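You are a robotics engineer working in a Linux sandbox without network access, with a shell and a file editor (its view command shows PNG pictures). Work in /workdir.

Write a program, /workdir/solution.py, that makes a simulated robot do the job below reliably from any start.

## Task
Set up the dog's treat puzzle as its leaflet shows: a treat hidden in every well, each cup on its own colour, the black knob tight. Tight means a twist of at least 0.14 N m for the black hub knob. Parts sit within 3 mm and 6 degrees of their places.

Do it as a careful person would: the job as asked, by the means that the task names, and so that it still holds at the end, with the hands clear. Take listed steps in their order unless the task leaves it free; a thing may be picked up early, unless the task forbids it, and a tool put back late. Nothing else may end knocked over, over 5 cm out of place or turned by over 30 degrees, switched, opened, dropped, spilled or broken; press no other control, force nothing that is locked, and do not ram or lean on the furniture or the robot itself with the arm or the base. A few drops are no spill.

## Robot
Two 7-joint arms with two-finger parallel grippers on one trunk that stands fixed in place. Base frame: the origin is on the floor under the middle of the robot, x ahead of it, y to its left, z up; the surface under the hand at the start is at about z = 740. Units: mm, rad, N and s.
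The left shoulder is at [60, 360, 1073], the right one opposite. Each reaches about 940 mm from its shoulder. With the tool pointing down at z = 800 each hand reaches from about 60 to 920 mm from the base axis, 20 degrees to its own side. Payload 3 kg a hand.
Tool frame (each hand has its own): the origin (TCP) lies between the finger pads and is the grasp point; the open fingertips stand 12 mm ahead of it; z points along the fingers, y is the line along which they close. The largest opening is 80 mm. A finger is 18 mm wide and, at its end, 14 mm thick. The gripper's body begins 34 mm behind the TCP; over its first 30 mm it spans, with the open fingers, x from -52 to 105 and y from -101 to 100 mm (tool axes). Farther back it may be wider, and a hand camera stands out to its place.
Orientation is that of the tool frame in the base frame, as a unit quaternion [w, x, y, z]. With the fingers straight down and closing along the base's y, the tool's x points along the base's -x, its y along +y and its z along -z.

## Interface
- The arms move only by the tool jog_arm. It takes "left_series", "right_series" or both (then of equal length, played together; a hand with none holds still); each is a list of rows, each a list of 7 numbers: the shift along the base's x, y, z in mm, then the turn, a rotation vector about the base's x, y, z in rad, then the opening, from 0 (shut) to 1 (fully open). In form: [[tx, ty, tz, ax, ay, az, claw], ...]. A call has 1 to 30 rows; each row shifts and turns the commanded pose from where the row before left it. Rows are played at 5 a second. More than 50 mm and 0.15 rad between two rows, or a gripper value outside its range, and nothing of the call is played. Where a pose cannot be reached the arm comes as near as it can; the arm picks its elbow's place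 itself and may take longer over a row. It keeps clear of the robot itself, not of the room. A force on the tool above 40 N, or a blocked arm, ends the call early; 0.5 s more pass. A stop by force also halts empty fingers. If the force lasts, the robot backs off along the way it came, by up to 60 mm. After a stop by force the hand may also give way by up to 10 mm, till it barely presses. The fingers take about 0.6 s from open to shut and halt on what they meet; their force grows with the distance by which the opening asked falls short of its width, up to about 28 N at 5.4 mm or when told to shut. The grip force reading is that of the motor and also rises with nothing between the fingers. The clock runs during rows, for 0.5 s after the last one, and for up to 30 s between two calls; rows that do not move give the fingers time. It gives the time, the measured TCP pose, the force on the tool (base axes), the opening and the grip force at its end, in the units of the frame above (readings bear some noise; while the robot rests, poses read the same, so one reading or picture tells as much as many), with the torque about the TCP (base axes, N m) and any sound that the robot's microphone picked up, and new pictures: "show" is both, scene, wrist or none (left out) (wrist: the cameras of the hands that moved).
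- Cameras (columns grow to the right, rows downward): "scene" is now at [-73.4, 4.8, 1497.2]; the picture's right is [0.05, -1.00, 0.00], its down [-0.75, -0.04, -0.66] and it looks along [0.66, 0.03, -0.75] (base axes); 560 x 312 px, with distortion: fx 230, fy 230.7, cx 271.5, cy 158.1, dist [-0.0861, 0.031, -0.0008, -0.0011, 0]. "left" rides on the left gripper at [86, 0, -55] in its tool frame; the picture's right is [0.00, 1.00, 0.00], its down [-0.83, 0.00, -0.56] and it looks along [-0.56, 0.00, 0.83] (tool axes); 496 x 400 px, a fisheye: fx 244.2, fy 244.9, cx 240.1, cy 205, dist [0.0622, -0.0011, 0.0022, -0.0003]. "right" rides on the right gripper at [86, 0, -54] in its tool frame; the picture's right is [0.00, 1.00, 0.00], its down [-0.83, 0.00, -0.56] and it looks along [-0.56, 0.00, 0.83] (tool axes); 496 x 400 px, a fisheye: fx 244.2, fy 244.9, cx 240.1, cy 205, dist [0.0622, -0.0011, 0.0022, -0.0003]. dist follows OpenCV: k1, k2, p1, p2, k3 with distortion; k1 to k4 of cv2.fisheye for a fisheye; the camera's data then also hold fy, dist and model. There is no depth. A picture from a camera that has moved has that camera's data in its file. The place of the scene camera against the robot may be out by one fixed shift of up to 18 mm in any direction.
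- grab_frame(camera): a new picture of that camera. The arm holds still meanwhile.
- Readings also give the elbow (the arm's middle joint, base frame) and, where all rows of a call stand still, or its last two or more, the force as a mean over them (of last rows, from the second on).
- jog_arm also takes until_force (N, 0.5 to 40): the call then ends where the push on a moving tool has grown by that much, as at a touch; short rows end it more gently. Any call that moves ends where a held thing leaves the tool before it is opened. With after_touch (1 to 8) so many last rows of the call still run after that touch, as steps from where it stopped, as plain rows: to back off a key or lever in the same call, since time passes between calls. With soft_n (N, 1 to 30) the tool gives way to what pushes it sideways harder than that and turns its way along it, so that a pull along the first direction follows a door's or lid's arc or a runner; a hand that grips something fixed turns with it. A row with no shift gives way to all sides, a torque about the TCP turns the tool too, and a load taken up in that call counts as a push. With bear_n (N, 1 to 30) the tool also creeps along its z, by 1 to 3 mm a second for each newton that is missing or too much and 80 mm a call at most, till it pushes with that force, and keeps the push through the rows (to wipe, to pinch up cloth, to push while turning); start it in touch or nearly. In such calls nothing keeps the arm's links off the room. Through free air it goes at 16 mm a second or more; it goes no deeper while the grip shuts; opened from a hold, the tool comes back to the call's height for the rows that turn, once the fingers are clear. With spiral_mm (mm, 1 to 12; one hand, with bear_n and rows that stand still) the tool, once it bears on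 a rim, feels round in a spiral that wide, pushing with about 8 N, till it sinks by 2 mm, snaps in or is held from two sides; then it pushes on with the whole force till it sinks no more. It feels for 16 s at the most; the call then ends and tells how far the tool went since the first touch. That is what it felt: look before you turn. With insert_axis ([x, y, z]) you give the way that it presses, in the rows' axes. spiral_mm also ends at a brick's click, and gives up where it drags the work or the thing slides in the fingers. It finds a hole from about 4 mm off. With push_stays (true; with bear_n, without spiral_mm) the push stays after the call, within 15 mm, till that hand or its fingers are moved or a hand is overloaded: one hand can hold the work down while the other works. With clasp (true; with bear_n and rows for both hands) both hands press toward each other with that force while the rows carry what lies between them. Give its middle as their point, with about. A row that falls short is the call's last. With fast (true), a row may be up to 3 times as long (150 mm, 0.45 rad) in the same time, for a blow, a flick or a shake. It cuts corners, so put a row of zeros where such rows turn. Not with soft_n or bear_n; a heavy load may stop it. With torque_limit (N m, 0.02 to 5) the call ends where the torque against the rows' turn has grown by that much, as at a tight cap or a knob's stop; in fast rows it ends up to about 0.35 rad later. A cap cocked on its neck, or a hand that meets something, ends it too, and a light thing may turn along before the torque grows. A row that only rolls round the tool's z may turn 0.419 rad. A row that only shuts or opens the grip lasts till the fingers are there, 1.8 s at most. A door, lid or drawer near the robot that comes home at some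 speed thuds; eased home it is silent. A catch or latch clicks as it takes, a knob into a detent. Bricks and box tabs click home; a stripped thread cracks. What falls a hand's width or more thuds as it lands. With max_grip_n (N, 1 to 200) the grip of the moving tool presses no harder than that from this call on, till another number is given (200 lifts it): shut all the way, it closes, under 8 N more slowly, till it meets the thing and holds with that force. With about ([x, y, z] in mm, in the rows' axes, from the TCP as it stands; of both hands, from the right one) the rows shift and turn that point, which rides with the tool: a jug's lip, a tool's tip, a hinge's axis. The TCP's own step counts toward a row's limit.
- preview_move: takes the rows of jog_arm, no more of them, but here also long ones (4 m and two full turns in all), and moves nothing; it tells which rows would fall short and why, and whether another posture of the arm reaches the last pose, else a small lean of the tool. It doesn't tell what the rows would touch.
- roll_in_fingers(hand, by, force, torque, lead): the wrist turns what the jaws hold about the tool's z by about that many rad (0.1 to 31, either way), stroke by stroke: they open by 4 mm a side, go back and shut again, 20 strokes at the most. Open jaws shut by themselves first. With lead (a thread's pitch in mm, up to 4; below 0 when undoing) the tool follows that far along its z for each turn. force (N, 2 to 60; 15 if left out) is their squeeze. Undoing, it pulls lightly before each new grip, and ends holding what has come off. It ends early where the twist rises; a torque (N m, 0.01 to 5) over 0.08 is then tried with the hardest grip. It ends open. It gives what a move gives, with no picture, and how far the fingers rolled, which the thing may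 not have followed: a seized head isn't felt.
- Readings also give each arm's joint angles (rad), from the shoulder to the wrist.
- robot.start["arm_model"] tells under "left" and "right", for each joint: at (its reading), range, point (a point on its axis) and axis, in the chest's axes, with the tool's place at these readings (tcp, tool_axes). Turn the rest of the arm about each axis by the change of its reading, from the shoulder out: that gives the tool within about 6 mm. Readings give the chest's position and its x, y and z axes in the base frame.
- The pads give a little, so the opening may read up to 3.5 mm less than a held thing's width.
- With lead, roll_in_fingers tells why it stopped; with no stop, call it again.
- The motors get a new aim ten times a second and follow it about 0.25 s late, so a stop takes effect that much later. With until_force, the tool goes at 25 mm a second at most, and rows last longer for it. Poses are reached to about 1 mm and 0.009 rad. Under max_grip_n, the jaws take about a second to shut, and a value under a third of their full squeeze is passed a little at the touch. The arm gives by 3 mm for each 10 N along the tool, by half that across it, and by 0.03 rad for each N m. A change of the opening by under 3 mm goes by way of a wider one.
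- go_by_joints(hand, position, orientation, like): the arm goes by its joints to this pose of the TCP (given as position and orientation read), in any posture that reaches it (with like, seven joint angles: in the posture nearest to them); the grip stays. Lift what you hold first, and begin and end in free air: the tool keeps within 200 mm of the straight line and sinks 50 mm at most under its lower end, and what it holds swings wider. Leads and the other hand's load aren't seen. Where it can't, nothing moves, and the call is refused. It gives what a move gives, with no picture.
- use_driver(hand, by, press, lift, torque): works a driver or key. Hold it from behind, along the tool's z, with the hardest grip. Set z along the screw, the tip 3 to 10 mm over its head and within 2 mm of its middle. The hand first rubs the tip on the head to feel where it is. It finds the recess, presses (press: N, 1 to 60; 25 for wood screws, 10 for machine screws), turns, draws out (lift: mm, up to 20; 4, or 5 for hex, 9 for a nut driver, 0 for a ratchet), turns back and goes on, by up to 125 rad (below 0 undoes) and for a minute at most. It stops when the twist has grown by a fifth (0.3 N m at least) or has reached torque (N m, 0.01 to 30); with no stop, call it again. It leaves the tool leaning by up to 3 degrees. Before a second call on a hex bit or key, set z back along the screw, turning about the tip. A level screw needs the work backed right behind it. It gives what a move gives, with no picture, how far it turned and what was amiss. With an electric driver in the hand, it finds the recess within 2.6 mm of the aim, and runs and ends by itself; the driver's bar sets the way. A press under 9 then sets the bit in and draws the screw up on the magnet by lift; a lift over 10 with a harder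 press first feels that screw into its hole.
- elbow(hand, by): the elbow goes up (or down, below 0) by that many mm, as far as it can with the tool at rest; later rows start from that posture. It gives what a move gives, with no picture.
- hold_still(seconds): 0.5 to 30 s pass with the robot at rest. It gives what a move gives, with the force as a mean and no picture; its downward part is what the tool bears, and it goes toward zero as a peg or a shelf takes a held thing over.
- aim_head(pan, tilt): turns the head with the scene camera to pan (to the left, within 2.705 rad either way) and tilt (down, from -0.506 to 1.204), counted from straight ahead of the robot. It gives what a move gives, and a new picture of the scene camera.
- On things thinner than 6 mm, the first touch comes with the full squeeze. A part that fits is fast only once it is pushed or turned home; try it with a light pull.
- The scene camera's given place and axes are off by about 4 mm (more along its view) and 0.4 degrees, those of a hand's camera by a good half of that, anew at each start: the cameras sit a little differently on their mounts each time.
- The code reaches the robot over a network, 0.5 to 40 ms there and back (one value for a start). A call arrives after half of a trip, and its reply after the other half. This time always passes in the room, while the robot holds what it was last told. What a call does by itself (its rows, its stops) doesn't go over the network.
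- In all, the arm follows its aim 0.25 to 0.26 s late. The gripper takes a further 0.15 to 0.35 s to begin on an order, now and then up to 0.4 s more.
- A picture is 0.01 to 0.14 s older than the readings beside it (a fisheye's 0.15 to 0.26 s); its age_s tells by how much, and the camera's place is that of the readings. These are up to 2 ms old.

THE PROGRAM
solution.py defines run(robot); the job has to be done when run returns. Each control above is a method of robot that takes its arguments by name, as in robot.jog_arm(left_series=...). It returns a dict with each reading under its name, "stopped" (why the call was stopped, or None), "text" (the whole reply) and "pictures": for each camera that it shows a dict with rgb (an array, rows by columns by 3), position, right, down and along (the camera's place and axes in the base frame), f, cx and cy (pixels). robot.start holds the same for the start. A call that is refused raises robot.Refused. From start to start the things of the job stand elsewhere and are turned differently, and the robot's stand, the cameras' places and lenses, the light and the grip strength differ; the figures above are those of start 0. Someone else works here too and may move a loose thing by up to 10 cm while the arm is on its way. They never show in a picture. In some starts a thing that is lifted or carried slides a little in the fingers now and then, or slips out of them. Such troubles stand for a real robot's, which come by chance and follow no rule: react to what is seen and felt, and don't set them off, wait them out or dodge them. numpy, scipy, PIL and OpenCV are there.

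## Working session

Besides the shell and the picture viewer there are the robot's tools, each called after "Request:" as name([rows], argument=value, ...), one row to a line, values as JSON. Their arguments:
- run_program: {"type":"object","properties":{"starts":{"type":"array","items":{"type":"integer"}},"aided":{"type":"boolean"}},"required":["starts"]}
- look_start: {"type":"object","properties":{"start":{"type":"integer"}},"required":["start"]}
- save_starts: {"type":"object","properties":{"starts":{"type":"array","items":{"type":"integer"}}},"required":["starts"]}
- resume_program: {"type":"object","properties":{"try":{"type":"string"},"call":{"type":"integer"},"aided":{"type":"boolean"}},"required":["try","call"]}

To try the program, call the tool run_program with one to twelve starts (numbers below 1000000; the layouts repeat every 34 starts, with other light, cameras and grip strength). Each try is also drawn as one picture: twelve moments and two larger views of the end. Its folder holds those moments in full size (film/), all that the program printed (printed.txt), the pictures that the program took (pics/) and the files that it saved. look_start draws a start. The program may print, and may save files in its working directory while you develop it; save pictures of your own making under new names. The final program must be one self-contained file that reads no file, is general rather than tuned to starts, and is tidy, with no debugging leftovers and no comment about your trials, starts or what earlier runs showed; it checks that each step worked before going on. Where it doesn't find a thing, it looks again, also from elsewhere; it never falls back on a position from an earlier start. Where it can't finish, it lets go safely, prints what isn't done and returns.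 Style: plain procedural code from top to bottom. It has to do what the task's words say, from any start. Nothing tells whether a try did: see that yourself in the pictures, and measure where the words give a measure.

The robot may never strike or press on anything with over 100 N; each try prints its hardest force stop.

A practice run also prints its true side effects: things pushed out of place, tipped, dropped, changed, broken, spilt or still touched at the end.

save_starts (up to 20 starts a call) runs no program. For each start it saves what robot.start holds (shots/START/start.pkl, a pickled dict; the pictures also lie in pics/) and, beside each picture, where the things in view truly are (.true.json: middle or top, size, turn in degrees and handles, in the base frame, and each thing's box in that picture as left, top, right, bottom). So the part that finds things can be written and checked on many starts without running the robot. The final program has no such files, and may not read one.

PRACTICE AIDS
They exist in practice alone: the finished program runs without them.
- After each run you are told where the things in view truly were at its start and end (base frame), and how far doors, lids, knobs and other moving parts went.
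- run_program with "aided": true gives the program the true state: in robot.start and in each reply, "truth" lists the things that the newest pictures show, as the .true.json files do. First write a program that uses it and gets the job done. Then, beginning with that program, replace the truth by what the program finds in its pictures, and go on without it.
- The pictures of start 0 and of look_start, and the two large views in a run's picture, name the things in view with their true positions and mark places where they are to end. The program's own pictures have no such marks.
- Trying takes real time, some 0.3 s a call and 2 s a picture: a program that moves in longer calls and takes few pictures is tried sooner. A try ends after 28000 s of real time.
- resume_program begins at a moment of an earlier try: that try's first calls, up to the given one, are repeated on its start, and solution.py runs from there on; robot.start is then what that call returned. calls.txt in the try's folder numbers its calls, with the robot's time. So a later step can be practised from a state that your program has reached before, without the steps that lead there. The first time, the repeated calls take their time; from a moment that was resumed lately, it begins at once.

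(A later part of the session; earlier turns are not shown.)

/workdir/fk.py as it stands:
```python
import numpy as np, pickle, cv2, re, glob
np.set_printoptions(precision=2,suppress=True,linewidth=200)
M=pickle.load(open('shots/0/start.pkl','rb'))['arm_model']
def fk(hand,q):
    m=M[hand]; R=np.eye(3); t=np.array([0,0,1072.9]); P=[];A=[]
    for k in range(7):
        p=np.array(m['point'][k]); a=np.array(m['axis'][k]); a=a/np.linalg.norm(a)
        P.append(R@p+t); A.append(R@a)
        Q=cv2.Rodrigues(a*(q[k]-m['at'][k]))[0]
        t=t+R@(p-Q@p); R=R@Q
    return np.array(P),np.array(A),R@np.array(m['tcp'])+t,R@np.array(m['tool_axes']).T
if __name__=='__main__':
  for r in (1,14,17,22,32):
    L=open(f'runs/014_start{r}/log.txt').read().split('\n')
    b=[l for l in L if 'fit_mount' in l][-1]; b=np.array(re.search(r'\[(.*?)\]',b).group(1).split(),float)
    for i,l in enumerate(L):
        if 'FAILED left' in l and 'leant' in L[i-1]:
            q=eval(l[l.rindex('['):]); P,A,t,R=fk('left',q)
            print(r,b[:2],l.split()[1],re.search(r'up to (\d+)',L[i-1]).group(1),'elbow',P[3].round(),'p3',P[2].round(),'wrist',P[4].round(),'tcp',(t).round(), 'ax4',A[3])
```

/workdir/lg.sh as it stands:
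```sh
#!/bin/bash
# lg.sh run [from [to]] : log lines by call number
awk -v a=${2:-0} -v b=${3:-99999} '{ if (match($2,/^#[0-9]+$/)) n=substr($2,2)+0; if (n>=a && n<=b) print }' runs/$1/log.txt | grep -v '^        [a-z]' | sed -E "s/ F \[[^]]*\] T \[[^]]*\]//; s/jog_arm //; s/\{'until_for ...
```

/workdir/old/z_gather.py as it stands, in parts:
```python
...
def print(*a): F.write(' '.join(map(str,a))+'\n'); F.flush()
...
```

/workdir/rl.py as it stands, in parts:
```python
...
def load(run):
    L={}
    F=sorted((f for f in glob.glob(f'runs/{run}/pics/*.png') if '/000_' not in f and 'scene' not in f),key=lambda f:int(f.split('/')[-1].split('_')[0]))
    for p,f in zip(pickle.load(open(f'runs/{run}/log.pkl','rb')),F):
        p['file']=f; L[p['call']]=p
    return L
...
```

```bash
cd /workdir; cut -c1-190 runs/015_start9/printed.txt | sed 's/left joints allow.*//' | head -100
```

```text
start 0.0 [578.5, 271.1, 1042.2] [0.127, -0.033, 0.042, 2.187, 0.002, 0.988, 0.169] [132.6, 346.0, 1391.5] 
go 2.3 [649.8, 350.9, 949.9] [0.04, 0.269, -0.024, 2.046, 0.009, 0.829, 0.009] [221.4, 355.2, 1356.2] 
yaw+ 3.2 [648.9, 350.6, 949.2] [0.072, 0.267, -0.058, 2.051, 0.021, 0.824, 0.283] [220.0, 349.9, 1355.8] 
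yaw+ 4.1 [649.1, 350.2, 949.4] [0.103, 0.267, -0.089, 2.049, 0.031, 0.824, 0.557] [226.5, 351.6, 1355.4] 
yaw+ 5.0 [649.3, 349.6, 949.6] [0.134, 0.269, -0.12, 2.049, 0.044, 0.826, 0.827] [221.9, 346.9, 1355.5] 
yaw+ 5.9 [649.4, 349.9, 949.6] [0.166, 0.271, -0.154, 2.049, 0.054, 0.826, 1.105] [224.3, 344.2, 1356.0] 
yaw+ 6.8 [649.4, 350.1, 949.8] [0.197, 0.271, -0.187, 2.049, 0.066, 0.826, 1.374] [223.9, 343.8, 1356.2] 
yaw+ 7.7 [649.3, 350.2, 950.3] [0.229, 0.272, -0.22, 2.047, 0.079, 0.829, 1.648] [220.1, 338.3, 1355.7] 
yaw+ 8.6 [649.3, 350.4, 950.3] [0.26, 0.274, -0.253, 2.047, 0.091, 0.831, 1.915] [221.7, 338.6, 1356.0] 
yaw+ 9.6 [649.0, 351.0, 950.3] [0.649, 0.333, -0.665, 2.04, 0.278, 0.853, 2.072] [222.7, 299.5, 1351.1] 
yaw+ 10.5 [649.4, 351.1, 949.9] [1.098, 0.628, -1.19, 2.004, 0.703, 1.004, 2.079] [223.2, 206.8, 1311.9] 
yaw+ 11.5 [649.3, 350.5, 950.7] [1.223, 1.384, -1.653, 1.943, 1.37, 1.576, 2.075] [243.3, 99.8, 1138.2] 
rest 14.0 [649.3, 350.8, 950.2] [1.222, 1.382, -1.651, 1.941, 1.368, 1.578, 2.073] [243.5, 97.1, 1139.7] 
yaw- 14.9 [649.4, 351.0, 950.1] [1.222, 1.368, -1.644, 1.941, 1.358, 1.567, 1.792] [241.3, 97.8, 1141.8] 
yaw- 15.8 [649.4, 349.5, 949.6] [1.223, 1.353, -1.634, 1.941, 1.346, 1.553, 1.515] [242.1, 97.7, 1145.4] 
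yaw- 16.7 [649.8, 349.9, 950.7] [1.223, 1.335, -1.627, 1.941, 1.333, 1.541, 1.234] [244.0, 99.1, 1150.9] 
yaw- 17.6 [649.8, 349.8, 950.4] [1.225, 1.3, -1.609, 1.941, 1.307, 1.515, 0.967] [244.0, 100.5, 1161.8] 
yaw- 18.5 [649.7, 350.3, 950.3] [1.225, 1.29, -1.602, 1.941, 1.295, 1.501, 0.689] [240.4, 103.2, 1162.7] 
yaw- 19.4 [649.6, 350.1, 951.2] [1.227, 1.276, -1.597, 1.941, 1.283, 1.492, 0.41] [242.9, 104.7, 1168.0] 
yaw- 20.3 [649.6, 350.5, 950.3] [1.227, 1.255, -1.585, 1.943, 1.269, 1.471, 0.138] [240.4, 103.5, 1173.2] 
yaw- 21.2 [649.6, 350.2, 949.9] [1.232, 1.23, -1.571, 1.95, 1.255, 1.443, -0.141] [239.2, 106.3, 1176.8] 
yaw- 22.1 [649.6, 350.3, 950.2] [1.23, 1.208, -1.56, 1.948, 1.236, 1.429, -0.414] [236.5, 105.2, 1185.6] 
yaw- 23.1 [649.7, 351.2, 950.5] [1.227, 1.18, -1.545, 1.95, 1.215, 1.408, -0.693] [234.7, 110.0, 1192.3] 
rest 25.6 [649.7, 351.0, 950.4] [1.227, 1.182, -1.546, 1.95, 1.215, 1.408, -0.689] [234.7, 110.0, 1192.3] 
yaw- 26.5 [650.2, 349.9, 950.4] [1.227, 1.155, -1.532, 1.948, 1.194, 1.391, -0.962] [233.5, 113.1, 1197.4] 
yaw- 27.4 [650.3, 349.8, 950.1] [1.223, 1.112, -1.508, 1.95, 1.157, 1.356, -1.225] [232.0, 118.6, 1210.9] 
yaw- 28.4 [650.2, 350.5, 950.4] [1.223, 1.093, -1.497, 1.953, 1.143, 1.34, -1.499] [235.0, 125.1, 1214.9] 
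yaw- 29.3 [649.7, 350.6, 950.1] [1.222, 1.061, -1.48, 1.957, 1.117, 1.316, -1.777] [233.8, 125.4, 1221.5] 
yaw- 30.2 [649.9, 350.9, 950.2] [1.218, 1.026, -1.463, 1.96, 1.087, 1.288, -2.04] [232.5, 130.0, 1231.0] 
yaw- 31.1 [650.0, 350.4, 950.3] [1.215, 0.988, -1.442, 1.963, 1.058, 1.257, -2.309] [232.3, 137.8, 1239.1] 
yaw- 32.1 [650.0, 350.0, 950.1] [1.21, 0.956, -1.422, 1.965, 1.028, 1.232, -2.574] [230.2, 141.9, 1245.0] 
yaw- 33.0 [649.9, 350.8, 950.1] [1.203, 0.916, -1.4, 1.97, 0.993, 1.203, -2.843] [228.0, 146.5, 1253.6] 
yaw- 33.9 [649.8, 350.1, 949.6] [1.194, 0.878, -1.374, 1.972, 0.956, 1.175, -3.1] [225.8, 153.7, 1263.6] 
yaw- 34.8 [649.8, 350.3, 949.7] [1.183, 0.834, -1.346, 1.977, 0.915, 1.143, -3.362] [228.7, 158.0, 1272.9] 
rest 37.3 [649.9, 350.2, 949.7] [1.183, 0.834, -1.347, 1.977, 0.916, 1.143, -3.358] [228.7, 158.0, 1272.9] 
yaw+ long 41.8 [649.6, 350.1, 949.4] [1.23, 1.187, -1.546, 1.95, 1.215, 1.408, -0.682] [235.6, 109.2, 1191.1] 
elbow+ 43.1 [649.5, 350.7, 949.4] [1.162, 0.764, -1.299, 1.988, 0.846, 1.089, -0.524] [228.0, 176.3, 1289.2] 
rest 45.6 [649.6, 350.5, 949.4] [1.162, 0.766, -1.299, 1.988, 0.848, 1.091, -0.525] [228.0, 176.3, 1289.2] 
elbow- 46.5 [649.6, 350.4, 949.2] [1.19, 0.855, -1.36, 1.977, 0.935, 1.152, -0.571] [228.1, 159.2, 1271.0] 
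rest 49.0 [649.6, 350.5, 949.4] [1.19, 0.855, -1.36, 1.977, 0.934, 1.152, -0.571] [228.1, 159.2, 1271.0] 
elbow+ 50.8 [649.9, 351.0, 949.8] [0.557, 0.316, -0.565, 2.04, 0.223, 0.845, -0.136] [223.0, 311.3, 1352.8] 
joints 52.3 [650.0, 351.1, 949.6] [0.92, 0.456, -0.965, 2.023, 0.476, 0.908, -0.305] [224.3, 256.2, 1339.2] 
rest 54.8 [649.8, 351.2, 949.8] [0.92, 0.454, -0.965, 2.023, 0.476, 0.909, -0.304] [224.3, 256.2, 1339.2] 
x- 55.5 [611.2, 350.8, 949.4] [1.033, 0.326, -1.042, 2.18, 0.384, 0.833, -0.253] [193.5, 274.5, 1357.3] 
x- 56.4 [570.0, 352.7, 950.8] [1.216, 0.162, -1.204, 2.332, 0.22, 0.763, -0.143] [160.0, 311.7, 1381.2] 
x- 57.4 [530.3, 350.9, 951.0] [1.229, -0.133, -1.216, 2.466, -0.188, 0.73, 0.154] [128.8, 400.8, 1389.9] 
x- 58.1 [490.0, 351.3, 949.3] [1.056, -0.309, -1.065, 2.588, -0.408, 0.747, 0.318] [94.6, 447.2, 1382.7] 
x+ 58.9 [530.3, 351.3, 949.8] [1.22, -0.124, -1.208, 2.468, -0.175, 0.728, 0.141] [128.3, 396.0, 1390.0] 
x+ 59.7 [570.1, 351.6, 947.3] [1.222, 0.19, -1.208, 2.33, 0.258, 0.763, -0.171] [161.1, 302.2, 1376.7] 
x+ 60.4 [610.2, 352.5, 948.7] [1.049, 0.342, -1.063, 2.178, 0.405, 0.838, -0.271] [194.8, 270.9, 1356.4] 
x+ 61.1 [648.3, 351.3, 947.7] [0.923, 0.457, -0.969, 2.028, 0.48, 0.904, -0.307] [221.0, 255.4, 1335.5] 
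y- 62.0 [650.9, 272.1, 948.6] [1.031, 0.476, -0.949, 1.995, 0.485, 0.916, -0.171] [213.4, 230.8, 1332.8] 
y- 62.9 [652.3, 191.2, 947.7] [1.084, 0.513, -0.887, 1.92, 0.485, 0.941, -0.037] [210.1, 213.8, 1326.2] 
y- 63.8 [649.9, 112.6, 949.8] [1.143, 0.574, -0.85, 1.815, 0.506, 0.988, 0.082] [207.8, 189.1, 1310.8] 
y- 65.1 [648.7, 32.6, 949.5] [1.084, 0.621, -0.693, 1.663, 0.445, 1.025, 0.246] [220.4, 175.7, 1291.9] 
y+ 66.0 [650.4, 110.9, 947.9] [1.058, 0.532, -0.744, 1.82, 0.436, 0.958, 0.124] [214.7, 201.5, 1314.3] 
y+ 66.9 [651.5, 190.6, 951.4] [0.991, 0.454, -0.777, 1.929, 0.4, 0.918, 0.016] [212.9, 234.5, 1331.1] 
y+ 67.8 [650.3, 269.8, 950.7] [0.934, 0.414, -0.834, 2.002, 0.396, 0.892, -0.115] [215.8, 254.6, 1340.8] 
y+ 68.7 [649.5, 349.6, 951.0] [0.819, 0.393, -0.848, 2.032, 0.384, 0.88, -0.246] [220.4, 275.5, 1343.9] 
yaw+ 69.8 [650.1, 351.1, 950.7] [0.897, 0.436, -0.937, 2.026, 0.447, 0.897, 0.136] [221.4, 262.3, 1339.5] 
yaw+ 70.9 [650.4, 351.8, 950.7] [0.965, 0.483, -1.019, 2.021, 0.52, 0.918, 0.508] [222.0, 249.2, 1332.6] 
yaw+ 72.0 [650.0, 351.0, 949.3] [1.009, 0.532, -1.075, 2.011, 0.578, 0.949, 0.895] [226.3, 233.7, 1327.2] 
yaw+ 73.1 [649.9, 350.8, 949.7] [1.066, 0.592, -1.15, 2.005, 0.658, 0.983, 1.267] [223.5, 217.7, 1314.4] 
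yaw+ 74.2 [649.8, 350.5, 949.8] [1.105, 0.646, -1.203, 2.0, 0.723, 1.016, 1.649] [225.7, 204.1, 1309.0] 
yaw- 75.3 [650.6, 351.3, 950.4] [1.063, 0.592, -1.148, 2.004, 0.658, 0.984, 1.257] [225.8, 218.1, 1315.9] 
yaw- 76.4 [650.4, 350.2, 950.0] [1.007, 0.527, -1.072, 2.012, 0.574, 0.948, 0.888] [223.7, 238.3, 1325.6] 
yaw- 77.5 [650.2, 350.2, 950.4] [0.958, 0.482, -1.011, 2.018, 0.513, 0.925, 0.513] [225.1, 248.8, 1331.2] 
yaw- 78.6 [650.4, 351.5, 949.9] [0.885, 0.436, -0.925, 2.021, 0.44, 0.902, 0.136] [225.6, 264.2, 1336.9] 
yaw- 79.7 [650.0, 350.8, 949.5] [0.838, 0.407, -0.867, 2.032, 0.394, 0.878, -0.253] [222.9, 273.8, 1340.1] 
yaw- 80.8 [649.9, 351.0, 949.5] [0.756, 0.372, -0.78, 2.037, 0.346, 0.862, -0.642] [221.6, 288.9, 1343.8] 
yaw- 81.9 [649.9, 351.9, 950.3] [0.681, 0.346, -0.7, 2.037, 0.295, 0.855, -1.028] [224.0, 298.8, 1349.4] 
yaw- 83.1 [649.9, 351.3, 950.1] [0.642, 0.335, -0.658, 2.039, 0.271, 0.853, -1.431] [225.9, 301.5, 1351.7] 
yaw- 84.2 [650.1, 351.0, 950.3] [0.571, 0.319, -0.581, 2.039, 0.227, 0.848, -1.824] [223.4, 310.1, 1350.0] 
yaw- 85.5 [650.1, 351.4, 949.7] [0.499, 0.305, -0.504, 2.04, 0.199, 0.841, -2.224] [221.4, 313.8, 1354.1] 
yaw+ 86.6 [650.4, 351.2, 949.6] [0.578, 0.321, -0.59, 2.04, 0.243, 0.845, -1.831] [226.3, 309.9, 1353.1] 
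yaw+ 87.7 [649.8, 351.1, 949.5] [0.623, 0.33, -0.637, 2.042, 0.264, 0.845, -1.426] [223.8, 305.1, 1350.3] 
yaw+ 88.8 [649.7, 351.3, 949.6] [0.707, 0.351, -0.726, 2.04, 0.305, 0.852, -1.028] [221.8, 294.8, 1348.8] 
yaw+ 89.9 [649.6, 351.2, 949.6] [0.756, 0.367, -0.778, 2.04, 0.337, 0.859, -0.632] [220.6, 286.8, 1347.5] 
yaw+ 91.0 [650.2, 350.3, 949.1] [0.827, 0.405, -0.859, 2.028, 0.394, 0.883, -0.248] [225.7, 273.5, 1342.7] 
roll+ 91.7 [650.2, 351.6, 949.0] [0.913, 0.433, -0.916, 2.037, 0.264, 0.85, -0.133] [221.4, 261.8, 1339.6] 
roll+ 92.5 [649.3, 351.2, 949.8] [0.995, 0.476, -0.977, 2.033, 0.145, 0.853, -0.024] [221.6, 240.8, 1332.8] 
roll+ 93.4 [649.6, 351.2, 949.7] [1.086, 0.548, -1.047, 2.03, 0.063, 0.857, 0.052] [218.3, 215.1, 1319.0] 
roll+ 94.1 [649.6, 352.4, 949.3] [1.141, 0.623, -1.089, 2.014, -0.012, 0.881, 0.129] [217.2, 192.2, 1305.6] 
roll- 94.8 [649.8, 350.4, 949.4] [1.075, 0.546, -1.037, 2.023, 0.056, 0.867, 0.052] [216.8, 217.8, 1320.1] 
roll- 95.6 [649.5, 351.6, 950.1] [0.997, 0.476, -0.977, 2.035, 0.145, 0.852, -0.03] [216.7, 237.4, 1333.7] 
roll- 96.5 [649.5, 351.5, 950.2] [0.904, 0.428, -0.908, 2.033, 0.251, 0.862, -0.131] [223.9, 260.7, 1336.9] 
roll- 97.2 [649.5, 350.8, 949.6] [0.812, 0.393, -0.84, 2.033, 0.377, 0.874, -0.236] [223.9, 279.4, 1343.5] 
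roll- 98.0 [649.6, 351.0, 948.8] [0.719, 0.375, -0.777, 2.026, 0.51, 0.909, -0.351] [225.3, 290.8, 1345.9] 
roll- 98.9 [649.6, 351.2, 949.2] [0.627, 0.372, -0.723, 2.005, 0.641, 0.977, -0.463] [230.8, 305.9, 1343.3] 
roll- 99.7 [650.5, 350.8, 948.9] [0.539, 0.38, -0.675, 1.986, 0.771, 1.054, -0.571] [239.6, 312.8, 1343.1] 
roll- 100.6 [650.9, 350.9, 949.1] [0.456, 0.401, -0.635, 1.958, 0.883, 1.154, -0.656] [245.3, 323.0, 1338.1] 
roll+ 101.4 [650.3, 350.9, 949.4] [0.559, 0.386, -0.696, 1.986, 0.78, 1.059, -0.576] [237.7, 309.6, 1342.2] 
roll+ 102.1 [650.1, 351.6, 949.4] [0.635, 0.377, -0.733, 2.004, 0.648, 0.984, -0.464] [232.8, 303.7, 1343.6] 
roll+ 103.0 [649.3, 350.7, 949.6] [0.716, 0.374, -0.775, 2.025, 0.51, 0.915, -0.353] [226.8, 290.8, 1344.2] 
roll+ 103.8 [649.6, 350.7, 949.8] [0.799, 0.387, -0.826, 2.035, 0.368, 0.869, -0.23] [224.0, 281.8, 1344.7] 
{'stopped': None, 'text': 'every row is in reach', 'every row is in reach': '', 'truth': [{'name': 'liver treat', 'centre': [595.0, 101.0, 757.0], 'size': [22.0, 22.0, 16.0], 'yaw': 61.0, 't
```

```bash
cd /workdir; cat > t20.py <<'E'
from fk import *
from scipy.spatial.transform import Rotation as Rot
L=pickle.load(open('runs/015_start9/exp.pkl','rb'))
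lo,hi=np.array(M['left']['range']).T
def step(q,p,R,w):
    for _ in range(4):
        P,A,t,Q=fk('left',q)
        J=np.r_[np.cross(A,t-P).T,A.T*300]
        e=np.r_[p-t,300*Rot.from_matrix(R@Q.T).as_rotvec()]
        q=q+w*(np.linalg.pinv(J*w)@e)
    return q
for w in (np.ones(7),):
  for a,b in zip(L,L[1:]):
    if not b['rows']: continue
    q=np.array(a['left_joint angles']); _,_,p,R=fk('left',q)
    for r in b['rows']:
        p=p+r[:3]; R=cv2.Rodrigues(np.array(r[3:6],float))[0]@R
        q=step(q,p,R,w)
    print(b['tag'],np.array(b['left_joint angles'])-a['left_joint angles'],np.array(b['left_joint angles'])-q)
E
python3 t20.py | awk 'NR%2==1' | head -48
```

```text
go [-0.09  0.3  -0.07 -0.14  0.01 -0.16 -0.16] [-0.  0.  0.  0. -0.  0. -0.]
yaw+ [ 0.03  0.   -0.03 -0.    0.01  0.    0.27] [-0. -0.  0. -0. -0. -0.  0.]
yaw+ [ 0.03  0.   -0.03  0.    0.01  0.    0.28] [ 0.    0.   -0.   -0.   -0.   -0.    0.01]
yaw+ [ 0.03  0.   -0.03 -0.    0.01  0.    0.27] [ 0. -0.  0. -0.  0.  0.  0.]
yaw+ [ 0.39  0.06 -0.41 -0.01  0.19  0.02  0.16] [ 0.36  0.06 -0.38 -0.01  0.17  0.02 -0.11]
yaw+ [ 0.12  0.76 -0.46 -0.06  0.67  0.57 -0.  ] [ 0.1   0.71 -0.42 -0.06  0.62  0.54 -0.26]
yaw- [ 0.   -0.01  0.01  0.   -0.01 -0.01 -0.28] [-0.  0. -0.  0.  0.  0. -0.]
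yaw- [ 0.   -0.02  0.01  0.   -0.01 -0.01 -0.28] [-0. -0. -0. -0.  0.  0. -0.]
yaw- [ 0.   -0.01  0.01  0.   -0.01 -0.01 -0.28] [-0.    0.01 -0.    0.    0.01  0.   -0.  ]
yaw- [ 0.   -0.02  0.01  0.   -0.01 -0.02 -0.27] [-0.  0.  0.  0.  0. -0.  0.]
yaw- [-0.   -0.02  0.01 -0.   -0.02 -0.01 -0.27] [-0.    0.   -0.   -0.   -0.    0.01  0.  ]
rest [ 0.  0. -0.  0.  0.  0.  0.] [-0.  0. -0. -0.  0.  0.  0.]
yaw- [-0.   -0.04  0.02  0.   -0.04 -0.03 -0.26] [-0.   -0.01  0.01  0.   -0.01 -0.01  0.01]
yaw- [-0.   -0.03  0.02  0.   -0.03 -0.02 -0.28] [ 0.   -0.   -0.    0.    0.    0.   -0.01]
yaw- [-0.   -0.04  0.02  0.   -0.03 -0.03 -0.27] [ 0. -0.  0. -0.  0. -0. -0.]
yaw- [-0.01 -0.04  0.02  0.   -0.04 -0.03 -0.27] [-0. -0. -0.  0. -0.  0. -0.]
yaw- [-0.01 -0.04  0.03  0.01 -0.04 -0.03 -0.26] [-0. -0.  0.  0. -0. -0. -0.]
yaw+ long [ 0.05  0.35 -0.2  -0.03  0.3   0.26  2.68] [ 0.  0.  0.  0. -0. -0.  0.]
rest [ 0.  0.  0.  0. -0.  0.  0.] [ 0.  0.  0.  0. -0.  0.  0.]
x- [ 0.11 -0.13 -0.08  0.16 -0.09 -0.08  0.05] [-0.01 -0.    0.01 -0.   -0.01 -0.    0.  ]
x- [ 0.01 -0.3  -0.01  0.13 -0.41 -0.03  0.3 ] [-0.1   0.06  0.11  0.    0.09 -0.01 -0.06]
x+ [ 0.16  0.18 -0.14 -0.12  0.23 -0.02 -0.18] [-0.01  0.01  0.01 -0.    0.02  0.   -0.02]
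x+ [-0.17  0.15  0.15 -0.15  0.15  0.07 -0.1 ] [-0.02 -0.01  0.02  0.   -0.02 -0.    0.01]
y- [ 0.11  0.02  0.02 -0.03  0.01  0.01  0.14] [ 0.    0.01 -0.01 -0.01  0.01  0.   -0.  ]
y- [ 0.06  0.06  0.04 -0.1   0.02  0.05  0.12] [ 0.01 -0.01 -0.01  0.01  0.    0.   -0.  ]
y+ [-0.03 -0.09 -0.05  0.16 -0.01 -0.07 -0.12] [ 0.    0.01 -0.   -0.01  0.01 -0.   -0.01]
y+ [-0.06 -0.04 -0.06  0.07 -0.   -0.03 -0.13] [ 0.02  0.   -0.01  0.    0.01 -0.   -0.  ]
yaw+ [ 0.08  0.04 -0.09 -0.01  0.06  0.02  0.38] [ 0.02  0.01 -0.02 -0.    0.01  0.   -0.  ]
yaw+ [ 0.04  0.05 -0.06 -0.01  0.06  0.03  0.39] [-0.01 -0.    0.01 -0.   -0.01  0.    0.01]
yaw+ [ 0.04  0.05 -0.05 -0.    0.06  0.03  0.38] [-0.   -0.01  0.01  0.   -0.01 -0.01  0.01]
yaw- [-0.06 -0.06  0.08  0.01 -0.08 -0.04 -0.37] [-0.01 -0.01  0.01  0.   -0.01 -0.    0.01]
yaw- [-0.07 -0.05  0.09  0.   -0.07 -0.02 -0.38] [-0.01 -0.    0.01 -0.   -0.01 -0.    0.  ]
yaw- [-0.08 -0.03  0.09  0.   -0.05 -0.02 -0.39] [-0.02 -0.01  0.02 -0.    0.    0.   -0.  ]
yaw- [-0.04 -0.01  0.04  0.   -0.02 -0.   -0.4 ] [ 0.02  0.   -0.02  0.    0.01  0.   -0.01]
yaw- [-0.07 -0.01  0.08  0.   -0.03 -0.01 -0.4 ] [-0.02 -0.    0.02 -0.    0.   -0.    0.  ]
yaw+ [ 0.05  0.01 -0.05  0.    0.02  0.    0.41] [-0.01 -0.    0.01  0.   -0.01 -0.    0.  ]
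yaw+ [ 0.05  0.02 -0.05  0.    0.03  0.01  0.4 ] [-0.01 -0.01  0.02  0.   -0.01 -0.    0.  ]
roll+ [ 0.09  0.03 -0.06  0.01 -0.13 -0.03  0.11] [ 0.   -0.    0.    0.01 -0.   -0.01  0.  ]
roll+ [ 0.09  0.07 -0.07 -0.   -0.08  0.    0.08] [ 0.02  0.01 -0.02  0.01  0.02 -0.01 -0.02]
roll- [-0.07 -0.08  0.05  0.01  0.07 -0.01 -0.08] [ 0.    0.    0.   -0.   -0.01  0.01 -0.  ]
roll- [-0.09 -0.05  0.07 -0.    0.11  0.01 -0.1 ] [-0.    0.    0.   -0.01 -0.    0.01  0.  ]
roll- [-0.09 -0.02  0.06 -0.01  0.13  0.04 -0.11] [-0.   -0.    0.    0.   -0.   -0.01  0.  ]
roll- [-0.09  0.01  0.05 -0.02  0.13  0.08 -0.11] [-0.   -0.    0.01  0.    0.   -0.   -0.01]
roll+ [ 0.1  -0.02 -0.06  0.03 -0.1  -0.09  0.08] [ 0.03  0.   -0.03  0.    0.01  0.   -0.01]
roll+ [ 0.08 -0.   -0.04  0.02 -0.14 -0.07  0.11] [-0.   -0.    0.    0.   -0.   -0.01 -0.  ]
```

```bash
cd /workdir; grep -n -E "bring|NOT SET|follow_base" runs/014_start21/log.txt | cut -c1-120 | awk 'NR>20' | head -80
```

```text
97: 406.0 #276  follow_base -> True [755.2 102.5 776. ] y-0.18 [80 74]
99: 406.0 #276 bring cover [-50.  95.  15.] barred 0
105: 428.5 #291  follow_base -> True [755.5 102.6 776. ] y-0.44 [78]
109: 456.5 #309  follow_base -> True [755.3 102.4 776. ] y0.09 [83 87]
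111: 456.5 #309 bring cover [-50. -95.  15.] barred 0
117: 482.2 #326  follow_base -> True [754.9 102.5 776. ] y0.29 [77]
121: 524.0 #352  follow_base -> True [755.1 102.4 776. ] y0.03 [78 73]
123: 524.0 #352 bring peg [12 95  6] barred 0
129: 552.0 #370  follow_base -> True [754.9 102.5 776. ] y0.02 [81]
132: 567.2 #382  follow_base -> True [755.5 102.2 776. ] y0.16 [81 85]
134: 567.2 #382 bring peg [ 12 -95   6] barred 0
140: 596.2 #400  follow_base -> True [755.7 101.7 776. ] y-0.04 [75]
142: 614.1 #411  follow_base -> True [755.7 101.5 776. ] y0.10 [78 77]
144: 619.7 #414  follow_base -> True [756.1 101.8 776. ] y-0.12 [77 71]
146: 619.7 #414 bring wheel [ 0  0 10] barred 0
152: 654.9 #431  follow_base -> True [755.  102.7 776. ] y-0.06 [77]
156: 674.5 #447  follow_base -> True [755.2 102.4 776. ] y0.02 [76 62]
158: 674.5 #447 bring knob [ 0.  0. 37.] barred 0
164: 694.9 #464  follow_base -> True [754.9 102.7 776. ] y-0.03 [74]
171: 877.4 #477  follow_base -> True [751.5  98.2 776. ] y-0.81 [58 59]
173: 881.7 #480  follow_base -> True [750.7  98.  776. ] y-0.67 [57 52]
175: 885.1 #483  follow_base -> True [748.3  98.  776. ] y-0.74 [57 69]
177: 885.1 #483 check -> NOT SET knob (0, 0, 30)
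178: 885.1 #483 bring knob [ 0.  0. 37.] barred 0
185: 920.1 #504 bring knob [ 0.  0. 37.] barred 1
191: 944.2 #522 bring knob [ 0.  0. 37.] barred 2
197: 965.4 #538 bring knob [ 0.  0. 37.] barred 3
204: 987.2 #556 bring knob [ 0.  0. 37.] barred 4
210:1038.3 #574 bring knob [ 0.  0. 37.] barred 5
217:1088.5 #590 bring knob [ 0.  0. 37.] barred 6
223:1107.9 #607 bring knob [ 0.  0. 37.] barred 7
229:1128.8 #624 bring knob [ 0.  0. 37.] barred 8
234:1139.8 #633 bring knob [ 0.  0. 37.] barred 9
240:1163.2 #649 bring knob [ 0.  0. 37.] barred 10
246:1184.7 #665 bring knob [ 0.  0. 37.] barred 11
```

```bash
cd /workdir; W=520 ./lg.sh 014_start21 447 510; echo; echo =========28; grep -n "bring knob" runs/014_start28/log.txt | head -3; grep -E "roll_in" runs/014_start*/log.txt | sed -E 's/\{[^}]*\}//' | cut -c1-460
```

```text
#447 follow_base -> True [755.2 102.4 776. ] y0.02 [76 62]
#447 offset_of -> wheel ([-0.4 -0.1 1.2] l1 y0.5) [57 54] fill0.84 goal-true err[1.2 0.4 0. ] t0 y-89.0
#447 bring knob [ 0. 0. 37.] barred 0
#453 inspect -> left knob([-165.9 74.1 -18.5] l0 y0.0) s2.01 err[0.1 0.5 0.5] t0 y46.0
#453 make_plan -> left ([-165.9 74.1 -11.5] l0 y-60.0) o48 None
#456 still_there -> [ 0.1 0.1 -0.2] err[0.2 0.6 0.3] t0 y46.0 [97 97 96] fill0.88
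#462 pick -> True w27.9 [knob ([0.1 0. 6.9] l0 y-60.0)]
#464 check_hold -> ([-1.4 0.3 7.4] l4 y-60.0) pitch-3.7 err[ 1.1 -0.7 -1.3] t0 y47.0 [68] [83] [84] [10]
#464 follow_base -> True [754.9 102.7 776. ] y-0.03 [74]
#466 > uf4 [-1.1 2.3 46.1] w 27.9 TOUCH 
#466 lower -> 1.8 ([-0. 0.3 37. ] l0 y-0.0) xy[0.2 0.5]
#467 > roll_in_fingers {'hand': 'left', 'by': 31, 'force': 20, 'torque': 0.2, 'lead': 1.2} [-3.9 -0.6 44.1] w 43.4 | None fingers rolled: 18.675 / strokes: 7
#468 > roll_in_fingers {'hand': 'left', 'by': 31, 'force': 20, 'torque': 0.2, 'lead': 1.2} [-8.4 -2.5 42.2] w 43.5 | None fingers rolled: 15.708 / strokes: 6
#469 > roll_in_fingers {'hand': 'left', 'by': 31, 'force': 20, 'torque': 0.2, 'lead': 1.2} [-10.1 -3.8 41.2] w 43.5 | STOP fingers rolled: 6.353 / strokes: 5 / stopped: the twist at the wrist rose to the torque asked for
#471 screw_home -> True
#477 follow_base -> True [751.5 98.2 776. ] y-0.81 [58 59]
#477 offset_of -> knob ([-5.8 0. -0.1] l0 y0.0) [71 68] fill0.76 goal-true err[6.5 0.2 0. ] t0 y-129.0
#480 follow_base -> True [750.7 98. 776. ] y-0.67 [57 52]
#480 offset_of -> knob ([-5.6 0.2 0.6] l1 y0.0) [62 78] fill0.76 goal-true err[ 5.7 -0. 0. ] t0 y-129.0
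#483 follow_base -> True [748.3 98. 776. ] y-0.74 [57 69]
#483 offset_of -> knob ([-3.3 -0.2 0.4] l1 y0.0) [82 61] fill0.73 goal-true err[3.3 0. 0. ] t0 y-129.0
#483 check -> NOT SET knob (0, 0, 30)
#483 bring knob [ 0. 0. 37.] barred 0
#483 make_plan -> left ([-9. -9.8 34.7] l27 y-63.8) o48 [([-20. 200. -18.5] l0 y0.0) [-15 -7.5 0 7.5 15]]
#489 inspect -> left knob([-8.7 -2.4 27.9] l38 y64.2) s1.63 err[ 1.3 2. -2.1] t0 y-129.0
#489 make_plan -> left ([-6.8 1.5 33.4] l38 y49.2) o48 None
#493 still_there -> [-0.4 -0. 0.8] err[ 0.9 1.9 -1.2] t0 y-129.0 [78 69 66] fill0.82
#502 > uf8 [-8.8 2.2 34.2] w 29.9 TOUCH 
#504 pick -> False w47.8 None
#504 bring knob [ 0. 0. 37.] barred 1
#510 inspect -> left knob([-12.7 -4.4 27.8] l36 y-113.8) s1.57 err[-0.8 -1. -2.2] t0 y-129.0
#510 make_plan -> left ([-14.4 -8.2 33.5] l36 y-98.8) o48 None

=========28
162: 676.8 #451 bring knob [ 0.  0. 37.] barred 0
runs/014_start0/log.txt: 280.0 #134  > roll_in_fingers  [-0.3  0.1 40.9] F [0.4, 0.1, 0.1] T [-0.01, -0.01, 0.01] w 45.6 | None fingers rolled: 18.675 / strokes: 7
runs/014_start0/log.txt: 346.6 #135  > roll_in_fingers  [ 0.5  0.6 38.6] F [-0.8, -0.1, -0.2] T [0.02, 0.0, -0.01] w 45.1 | None fingers rolled: 15.708 / strokes: 6
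runs/014_start0/log.txt: 383.3 #136  > roll_in_fingers  [ 0.4  1.1 38.2] F [-0.1, 0.2, -0.3] T [-0.03, -0.01, -0.01] w 45.7 | STOP fingers rolled: 3.229 / strokes: 4 / stopped: the twist at the wrist rose to the torque asked for
runs/014_start1/log.txt: 959.3 #584  > roll_in_fingers  [-1.3  0.4 44.2] F [-0.2, 0.1, -0.5] T [0.01, 0.0, -0.02] w 44.6 | None hardest press of base, trunk or arm so far: 48 N / stops so far: 14 / fingers rolled: 18.675 / strokes: 7
runs/014_start1/log.txt:1025.3 #585  > roll_in_fingers  [-4.5 -0.2 41. ] F [-0.6, 0.5, -0.7] T [0.01, 0.03, 0.03] w 43.4 | None hardest press of base, trunk or arm so far: 48 N / stops so far: 14 / fingers rolled: 15.708 / strokes: 6
runs/014_start1/log.txt:1062.6 #586  > roll_in_fingers  [-6.3 -1.4 40.2] F [0.2, -0.7, -0.4] T [-0.03, 0.0, -0.02] w 42.8 | STOP hardest press of base, trunk or arm so far: 48 N / stops so far: 14 / fingers rolled: 5.69 / strokes: 4 / stopped: the twist at the wrist rose to the torque asked for
runs/014_start17/log.txt: 801.1 #514  > roll_in_fingers  [-0.5  0.2 41.1] F [0.4, -0.1, -1.1] T [-0.01, 0.03, 0.04] w 43.8 | None stops so far: 1 / fingers rolled: 18.675 / strokes: 7
runs/014_start17/log.txt: 864.5 #515  > roll_in_fingers  [-0.2 -0.5 38.4] F [-0.3, 0.1, -0.3] T [0.0, 0.0, -0.02] w 42.6 | None stops so far: 1 / fingers rolled: 15.708 / strokes: 6
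runs/014_start17/log.txt: 899.8 #516  > roll_in_fingers  [-1.   0.3 37.5] F [0.4, -0.3, -0.8] T [0.02, 0.01, -0.02] w 43.0 | STOP stops so far: 1 / fingers rolled: 3.211 / strokes: 4 / stopped: the twist at the wrist rose to the torque asked for
runs/014_start2/log.txt: 863.7 #539  > roll_in_fingers  [-0.2 -0.3 39.6] F [-0.7, -0.7, -0.1] T [-0.01, 0.0, -0.01] w 42.4 | None fingers rolled: 18.326 / strokes: 7
runs/014_start2/log.txt: 926.5 #540  > roll_in_fingers  [ 0.2 -0.6 37. ] F [0.5, -0.8, 0.2] T [-0.01, 0.0, 0.03] w 42.4 | None fingers rolled: 15.708 / strokes: 6
runs/014_start2/log.txt: 961.1 #541  > roll_in_fingers  [ 0.2 -0.9 37. ] F [-0.7, 0.2, -0.1] T [-0.02, 0.01, 0.03] w 42.4 | STOP fingers rolled: 3.211 / strokes: 4 / stopped: the twist at the wrist rose to the torque asked for
runs/014_start21/log.txt: 763.3 #467  > roll_in_fingers  [-3.9 -0.6 44.1] F [-0.6, 0.0, -0.3] T [0.01, 0.0, 0.0] w 43.4 | None fingers rolled: 18.675 / strokes: 7
runs/014_start21/log.txt: 826.4 #468  > roll_in_fingers  [-8.4 -2.5 42.2] F [-0.2, -0.5, 0.0] T [-0.01, 0.01, -0.05] w 43.5 | None fingers rolled: 15.708 / strokes: 6
runs/014_start21/log.txt: 871.1 #469  > roll_in_fingers  [-10.1  -3.8  41.2] F [-0.4, -0.2, -0.4] T [0.0, 0.04, 0.02] w 43.5 | STOP fingers rolled: 6.353 / strokes: 5 / stopped: the twist at the wrist rose to the torque asked for
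runs/014_start22/log.txt: 887.2 #1106  > roll_in_fingers  [-1.3  4.4 40.1] F [-1.0, -0.4, -0.3] T [-0.01, 0.01, 0.0] w 44.5 | None stops so far: 1 / fingers rolled: 18.675 / strokes: 7
runs/014_start22/log.txt: 950.1 #1107  > roll_in_fingers  [-1.6  4.9 37.5] F [0.1, -0.5, 0.0] T [-0.02, 0.02, -0.02] w 43.9 | None stops so far: 1 / fingers rolled: 15.708 / strokes: 6
runs/014_start22/log.txt: 976.6 #1108  > roll_in_fingers  [-1.6  4.3 36.4] F [0.2, 0.8, -0.2] T [0.02, 0.0, 0.01] w 43.8 | STOP stops so far: 1 / fingers rolled: 2.548 / strokes: 3 / stopped: the twist at the wrist rose to the torque asked for
runs/014_start28/log.txt: 771.5 #471  > roll_in_fingers  [-0.3  0.6 46.9] F [0.8, -0.6, 0.3] T [0.04, -0.01, -0.01] w 43.9 | None fingers rolled: 18.675 / strokes: 7
runs/014_start28/log.txt: 833.8 #472  > roll_in_fingers  [-0.9  0.5 53. ] F [0.4, -0.2, 0.0] T [0.01, -0.01, 0.02] w 0.1 | STOP fingers rolled: 12.566 / strokes: 5 / stopped: the grip shut on nothing
runs/014_start28/log.txt: 835.9 #473  > roll_in_fingers  [-0.8  0.5 53. ] F [-0.3, -0.1, 0.1] T [0.04, -0.01, -0.01] w 0.1 | STOP fingers rolled: 0.0 / strokes: 0 / stopped: the jaws are shut, and hold nothing
runs/014_start9/log.txt: 895.9 #531  > roll_in_fingers  [-0.1 -0.1 43.2] F [0.0, -0.3, 0.0] T [-0.02, -0.01, 0.01] w 43.8 | None fingers rolled: 18.675 / strokes: 7
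runs/014_start9/log.txt: 958.8 #532  > roll_in_fingers  [ 0.1  0.2 40.6] F [0.0, 0.6, -0.5] T [0.02, 0.01, 0.0] w 43.8 | None fingers rolled: 15.708 / strokes: 6
runs/014_start9/log.txt: 996.2 #533  > roll_in_fingers  [-0.4  0.1 39.6] F [0.8, -0.4, 0.5] T [-0.01, 0.0, 0.0] w 42.7 | STOP fingers rolled: 5.69 / strokes: 4 / stopped: the twist at the wrist rose to the torque asked for
```

```bash
cd /workdir; W=260 ./lg.sh 014_start28 451 490;  echo =========1; n=$(grep -m1 "bring knob" runs/014_start1/log.txt | grep -o '#[0-9]*' | tr -d '#'); W=260 ./lg.sh 014_start1 $n 597; echo =======22;  n=$(grep -m1 "bring knob" runs/014_start22/log.txt | grep -o '#[0-9]*' | tr -d '#'); W=200 ./lg.sh 014_start22 $n 1125 | grep -v PREVIEW; for r in 17 2 9 0; do grep -A8 -m1 "bring knob" runs/014_start$r/log.txt | grep -E "check_hold|lower|make_plan" | cut -c1-200; done
```

```text
#451 follow_base -> True [754.9 102.2 775.8] y-0.03 [75 69]
#451 offset_of -> wheel ([-0.2 0.1 1. ] l1 y-0.4) [57 56] fill0.85 goal-true err[-0.1 0.2 -0.2] t0 y-90.0
#451 bring knob [ 0. 0. 37.] barred 0
#451 make_plan -> left ([-206.1 -150.5 -16.7] l37 y180.0) o48 [([-240. -119.9 -27.5] l0 y0.0) [-15 -7.5 0 7.5 15]]
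#457 inspect -> left knob([-204.8 -153.2 -21.6] l24 y-178.7) s1.98 err[0. 0.9 0.2] t25 y102.0
#457 make_plan -> left ([-207.7 -153.3 -15.2] l24 y-13.7) o48 None
#460 still_there -> [-0.1 0.1 -0.7] err[-0.1 1. -0.4] t25 y102.0 [91 95 70] fill0.92
#464 pick -> True w28.0 [knob ([0.1 0. 6.8] l0 y165.0)]
#466 check_hold -> ([-1.5 0.2 6.9] l6 y165.0) pitch-5.8 err[ 0.5 -0.3 -0.6] t2 y56.0 [57] [70] [75] [7]
#466 follow_base -> True [755.2 102.2 775.8] y0.03 [72]
#470 > uf4 [-0.9 1.4 44.5] w 27.9 TOUCH 
#470 lower -> 0.7 ([ 0.4 0.1 37. ] l0 y135.0) xy[-0. -0.5]
#471 > roll_in_fingers {'hand': 'left', 'by': 31, 'force': 20, 'torque': 0.2, 'lead': 1.2} [-0.3 0.6 46.9] w 43.9 | None fingers rolled: 18.675 / strokes: 7
#472 > roll_in_fingers {'hand': 'left', 'by': 31, 'force': 20, 'torque': 0.2, 'lead': 1.2} [-0.9 0.5 53. ] w 0.1 | STOP fingers rolled: 12.566 / strokes: 5 / stopped: the grip shut on nothing
#473 > roll_in_fingers {'hand': 'left', 'by': 31, 'force': 20, 'torque': 0.2, 'lead': 1.2} [-0.8 0.5 53. ] w 0.1 | STOP fingers rolled: 0.0 / strokes: 0 / stopped: the jaws are shut, and hold nothing
#475 screw_home -> False
#481 follow_base -> True [754.1 101.9 775.8] y-0.08 [77 79]
#481 offset_of -> knob ([0.8 0. 1.2] l1 y-0.0) [62 50] fill0.77 goal-true err[ 0.1 0.9 -2.2] t0 y63.0
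#481 bring green [75 0 17] barred 0
#481 make_plan -> right ([ 65.5 -355.1 1. ] l0 y60.0) o62 [([-160.1 -200. -10. ] l0 y0.0) [-10 -5.0 0 5.0 10]]
#488 inspect -> right green([ 65.5 -355.5 -10. ] l0 y0.0) s2.12 err[ 0.3 -0.4 -0.2] t0 y-90.0
#488 make_plan -> right ([ 65.5 -355.5 1. ] l0 y60.0) o62 [([-160.1 -200. -10. ] l0 y0.0) [-10 -5.0 0 5.0 10]]
=========1
#558 follow_base -> True [654.7 1.3 775.7] y0.03 [72 77]
#558 offset_of -> wheel ([-0.2 0.3 0.6] l1 y0.1) [58 57] fill0.85 goal-true err[-0.3 -0.7 -0.3] t0 y-90.0
#558 bring knob [ 0. 0. 37.] barred 0
#564 inspect -> left knob([-193. -129.7 -18.5] l0 y0.0) s1.94 err[-0.1 -0.3 0.2] t0 y-167.0
#564 make_plan -> left ([-193. -129.7 -11.5] l0 y-90.0) o48 None
#567 still_there -> [-0. -0. -0.2] err[-0.1 -0.3 0. ] t0 y-167.0 [93 92 87] fill0.85
#575 pick -> True w28.3 [knob ([-0. 0. 7.] l0 y-90.0)]
#577 check_hold -> ([-1.3 -0.1 7.1] l5 y-90.0) pitch-4.7 err[ 0.7 -1.2 -0.6] t0 y-151.0 [48] [61] [61] [9]
#577 follow_base -> True [654.8 1.1 775.7] y-0.10 [74]
#583 > uf4 [-0.4 2.1 46. ] w 28.3 TOUCH 
#583 lower -> 2.0 ([-0.1 -0.3 37. ] l0 y14.9) xy[0.1 0.6]
#584 > roll_in_fingers {'hand': 'left', 'by': 31, 'force': 20, 'torque': 0.2, 'lead': 1.2} [-1.3 0.4 44.2] w 44.6 | None hardest press of base, trunk or arm so far: 48 N / stops so far: 14 / fingers rolled: 18.675 / strokes: 7
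#585 > roll_in_fingers {'hand': 'left', 'by': 31, 'force': 20, 'torque': 0.2, 'lead': 1.2} [-4.5 -0.2 41. ] w 43.4 | None hardest press of base, trunk or arm so far: 48 N / stops so far: 14 / fingers rolled: 15.708 / strokes: 6
#586 > roll_in_fingers {'hand': 'left', 'by': 31, 'force': 20, 'torque': 0.2, 'lead': 1.2} [-6.3 -1.4 40.2] w 42.8 | STOP hardest press of base, trunk or arm so far: 48 N / stops so far: 14 / fingers rolled: 5.69 / strokes: 4 / stopped: the twist at the wrist 
#588 screw_home -> True
#594 follow_base -> True [651.7 -0.8 775.7] y-0.39 [57 68]
#594 offset_of -> knob ([-4.5 0.2 0.8] l1 y-0.0) [65 64] fill0.74 goal-true err[ 4.7 -0.8 -0.3] t0 y47.0
#597 follow_base -> True [650.4 -0.6 775.7] y-0.47 [70 61]
#597 offset_of -> knob ([-3.1 -0.1 0.2] l0 y-0.0) [67 65] fill0.75 goal-true err[ 3.4 -0.6 -0.3] t0 y47.0
=======22
#1081 follow_base -> True [652.5 -44.1 775.9] y1.06 [76 66]
#1081 offset_of -> wheel ([-0.4 -0.7 0.9] l1 y0.4) [56 56] fill0.83 goal-true err[ 0.5 -0.1 -0.1] t0 y-89.0
#1081 bring knob [ 0. 0. 37.] barred 0
#1088 inspect -> right knob([-175.1 -298.8 -18.5] l0 y0.0) s2.00 err[-1.1 -0.4 0.4] t0 y127.0
#1088 make_plan -> right ([-175.1 -298.8 -11.5] l0 y45.0) o48 None
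#1091 still_there -> [ 0.2 -0.1 -0.1] err[-1. -0.5 0.2] t0 y127.0 [94 97 94] fill0.85
#1099 pick -> True w28.5 [knob ([0.2 0. 7.3] l0 y45.0)]
#1101 check_hold -> ([-0.1 0.4 7.2] l0 y45.0) pitch-0.3 err[-0.3 -0.1 -0.7] t0 y158.0 [77] [86] [85] [8]
#1101 follow_base -> True [651.4 -44. 775.9] y1.08 [78]
#1105 > uf4 [-1.7 4.2 44.2] w 28.5 TOUCH 
#1105 lower -> 0.0 ([-2.5 4.6 37. ] l0 y31.1) xy[ 0.4 -0.3]
#1106 > roll_in_fingers {'hand': 'right', 'by': 31, 'force': 20, 'torque': 0.2, 'lead': 1.2} [-1.3 4.4 40.1] w 44.5 | None stops so far: 1 / fingers rolled: 18.675 / strokes: 7
#1107 > roll_in_fingers {'hand': 'right', 'by': 31, 'force': 20, 'torque': 0.2, 'lead': 1.2} [-1.6 4.9 37.5] w 43.9 | None stops so far: 1 / fingers rolled: 15.708 / strokes: 6
#1108 > roll_in_fingers {'hand': 'right', 'by': 31, 'force': 20, 'torque': 0.2, 'lead': 1.2} [-1.6 4.3 36.4] w 43.8 | STOP stops so far: 1 / fingers rolled: 2.548 / strokes: 3 / stopped: the twist at 
#1110 screw_home -> True
#1116 follow_base -> True [651. -44.7 775.9] y0.99 [74 77]
#1116 offset_of -> knob ([ 0.3 -0.1 -0.4] l0 y0.0) [78 77] fill0.82 goal-true err[-1. -0.7 -0.1] t0 y158.0
#1116 bring green [75 0 17] barred 0
#1122 inspect -> right green([ 163.2 -297.9 -19. ] l0 y0.0) s2.06 err[-0.8 -0.4 -0.1] t0 y114.0
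#1122 make_plan -> right ([ 163.2 -297.9 -8. ] l0 y45.0) o62 None
#1125 still_there -> [ 0.2 -0.1 -0.3] err[-0.7 -0.5 -0.4] t0 y114.0 [96 81 93] fill0.98
 712.3 #494  make_plan -> left ([-166.  -219.6  -11.5] l0 y-105.0) o48 None
 727.8 #506  check_hold -> ([ 0.1 -0.2  7.1] l0 y-105.0) pitch-0.2 err[-0.3  0.1 -0.7] t0 y-149.0 [69] [69] [71] [3]
 736.0 #513   lower -> 0.2 ([-0.4  0.5 37. ] l0 y29.8) xy[-0.  -0.2]
 728.3 #494  make_plan -> right ([ 140.9 -260.2  -13.5] l12 y17.0) o48 [([-160.  -200.   -18.5] l0 y0.0) [-15 -7.5 0 7.5 15]]
 746.2 #501  make_plan -> right ([ 141.7 -260.2  -13.5] l9 y14.2) o48 [([-160.  -200.   -18.5] l0 y0.0) [-15 -7.5 0 7.5 15]]
 766.2 #511   check_hold -> ([ 1.4 -0.   6.9] l37 y15.1) pitch-37.2 err[-0.3  0.  -0.9] t8 y-127.0 [83] [82] [60] [13]
 772.2 #514   lower -> -0.1 ([-160.  -200.   -16.6] l8 y60.0) xy[ 0.5 -0.9]
 805.6 #512  make_plan -> left ([-209.7 -216.8  -20.4] l0 y0.0) o48 None
 823.6 #523  check_hold -> ([-0.3 -0.   7. ] l0 y-0.0) pitch-0.4 err[ 0.3 -0.1 -0.3] t0 y59.0 [83] [85] [85] [4]
 831.5 #530   lower -> 2.4 ([-0.4 -0.1 37. ] l0 y-60.0) xy[ 1.1 -0.2]
 191.8 #120  make_plan -> left ([-239.2 -126.5  -20.5] l0 y-90.0) o48 None
 208.5 #131  check_hold -> ([-0.1  0.   6.5] l0 y-90.0) pitch0.2 err[-0.2  0.1 -0.2] t1 y17.0 [66] [75] [76] [6]
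 212.3 #133   lower -> 0.3 ([-0.1 -0.3 37. ] l0 y14.9) xy[0.1 1. ]
```

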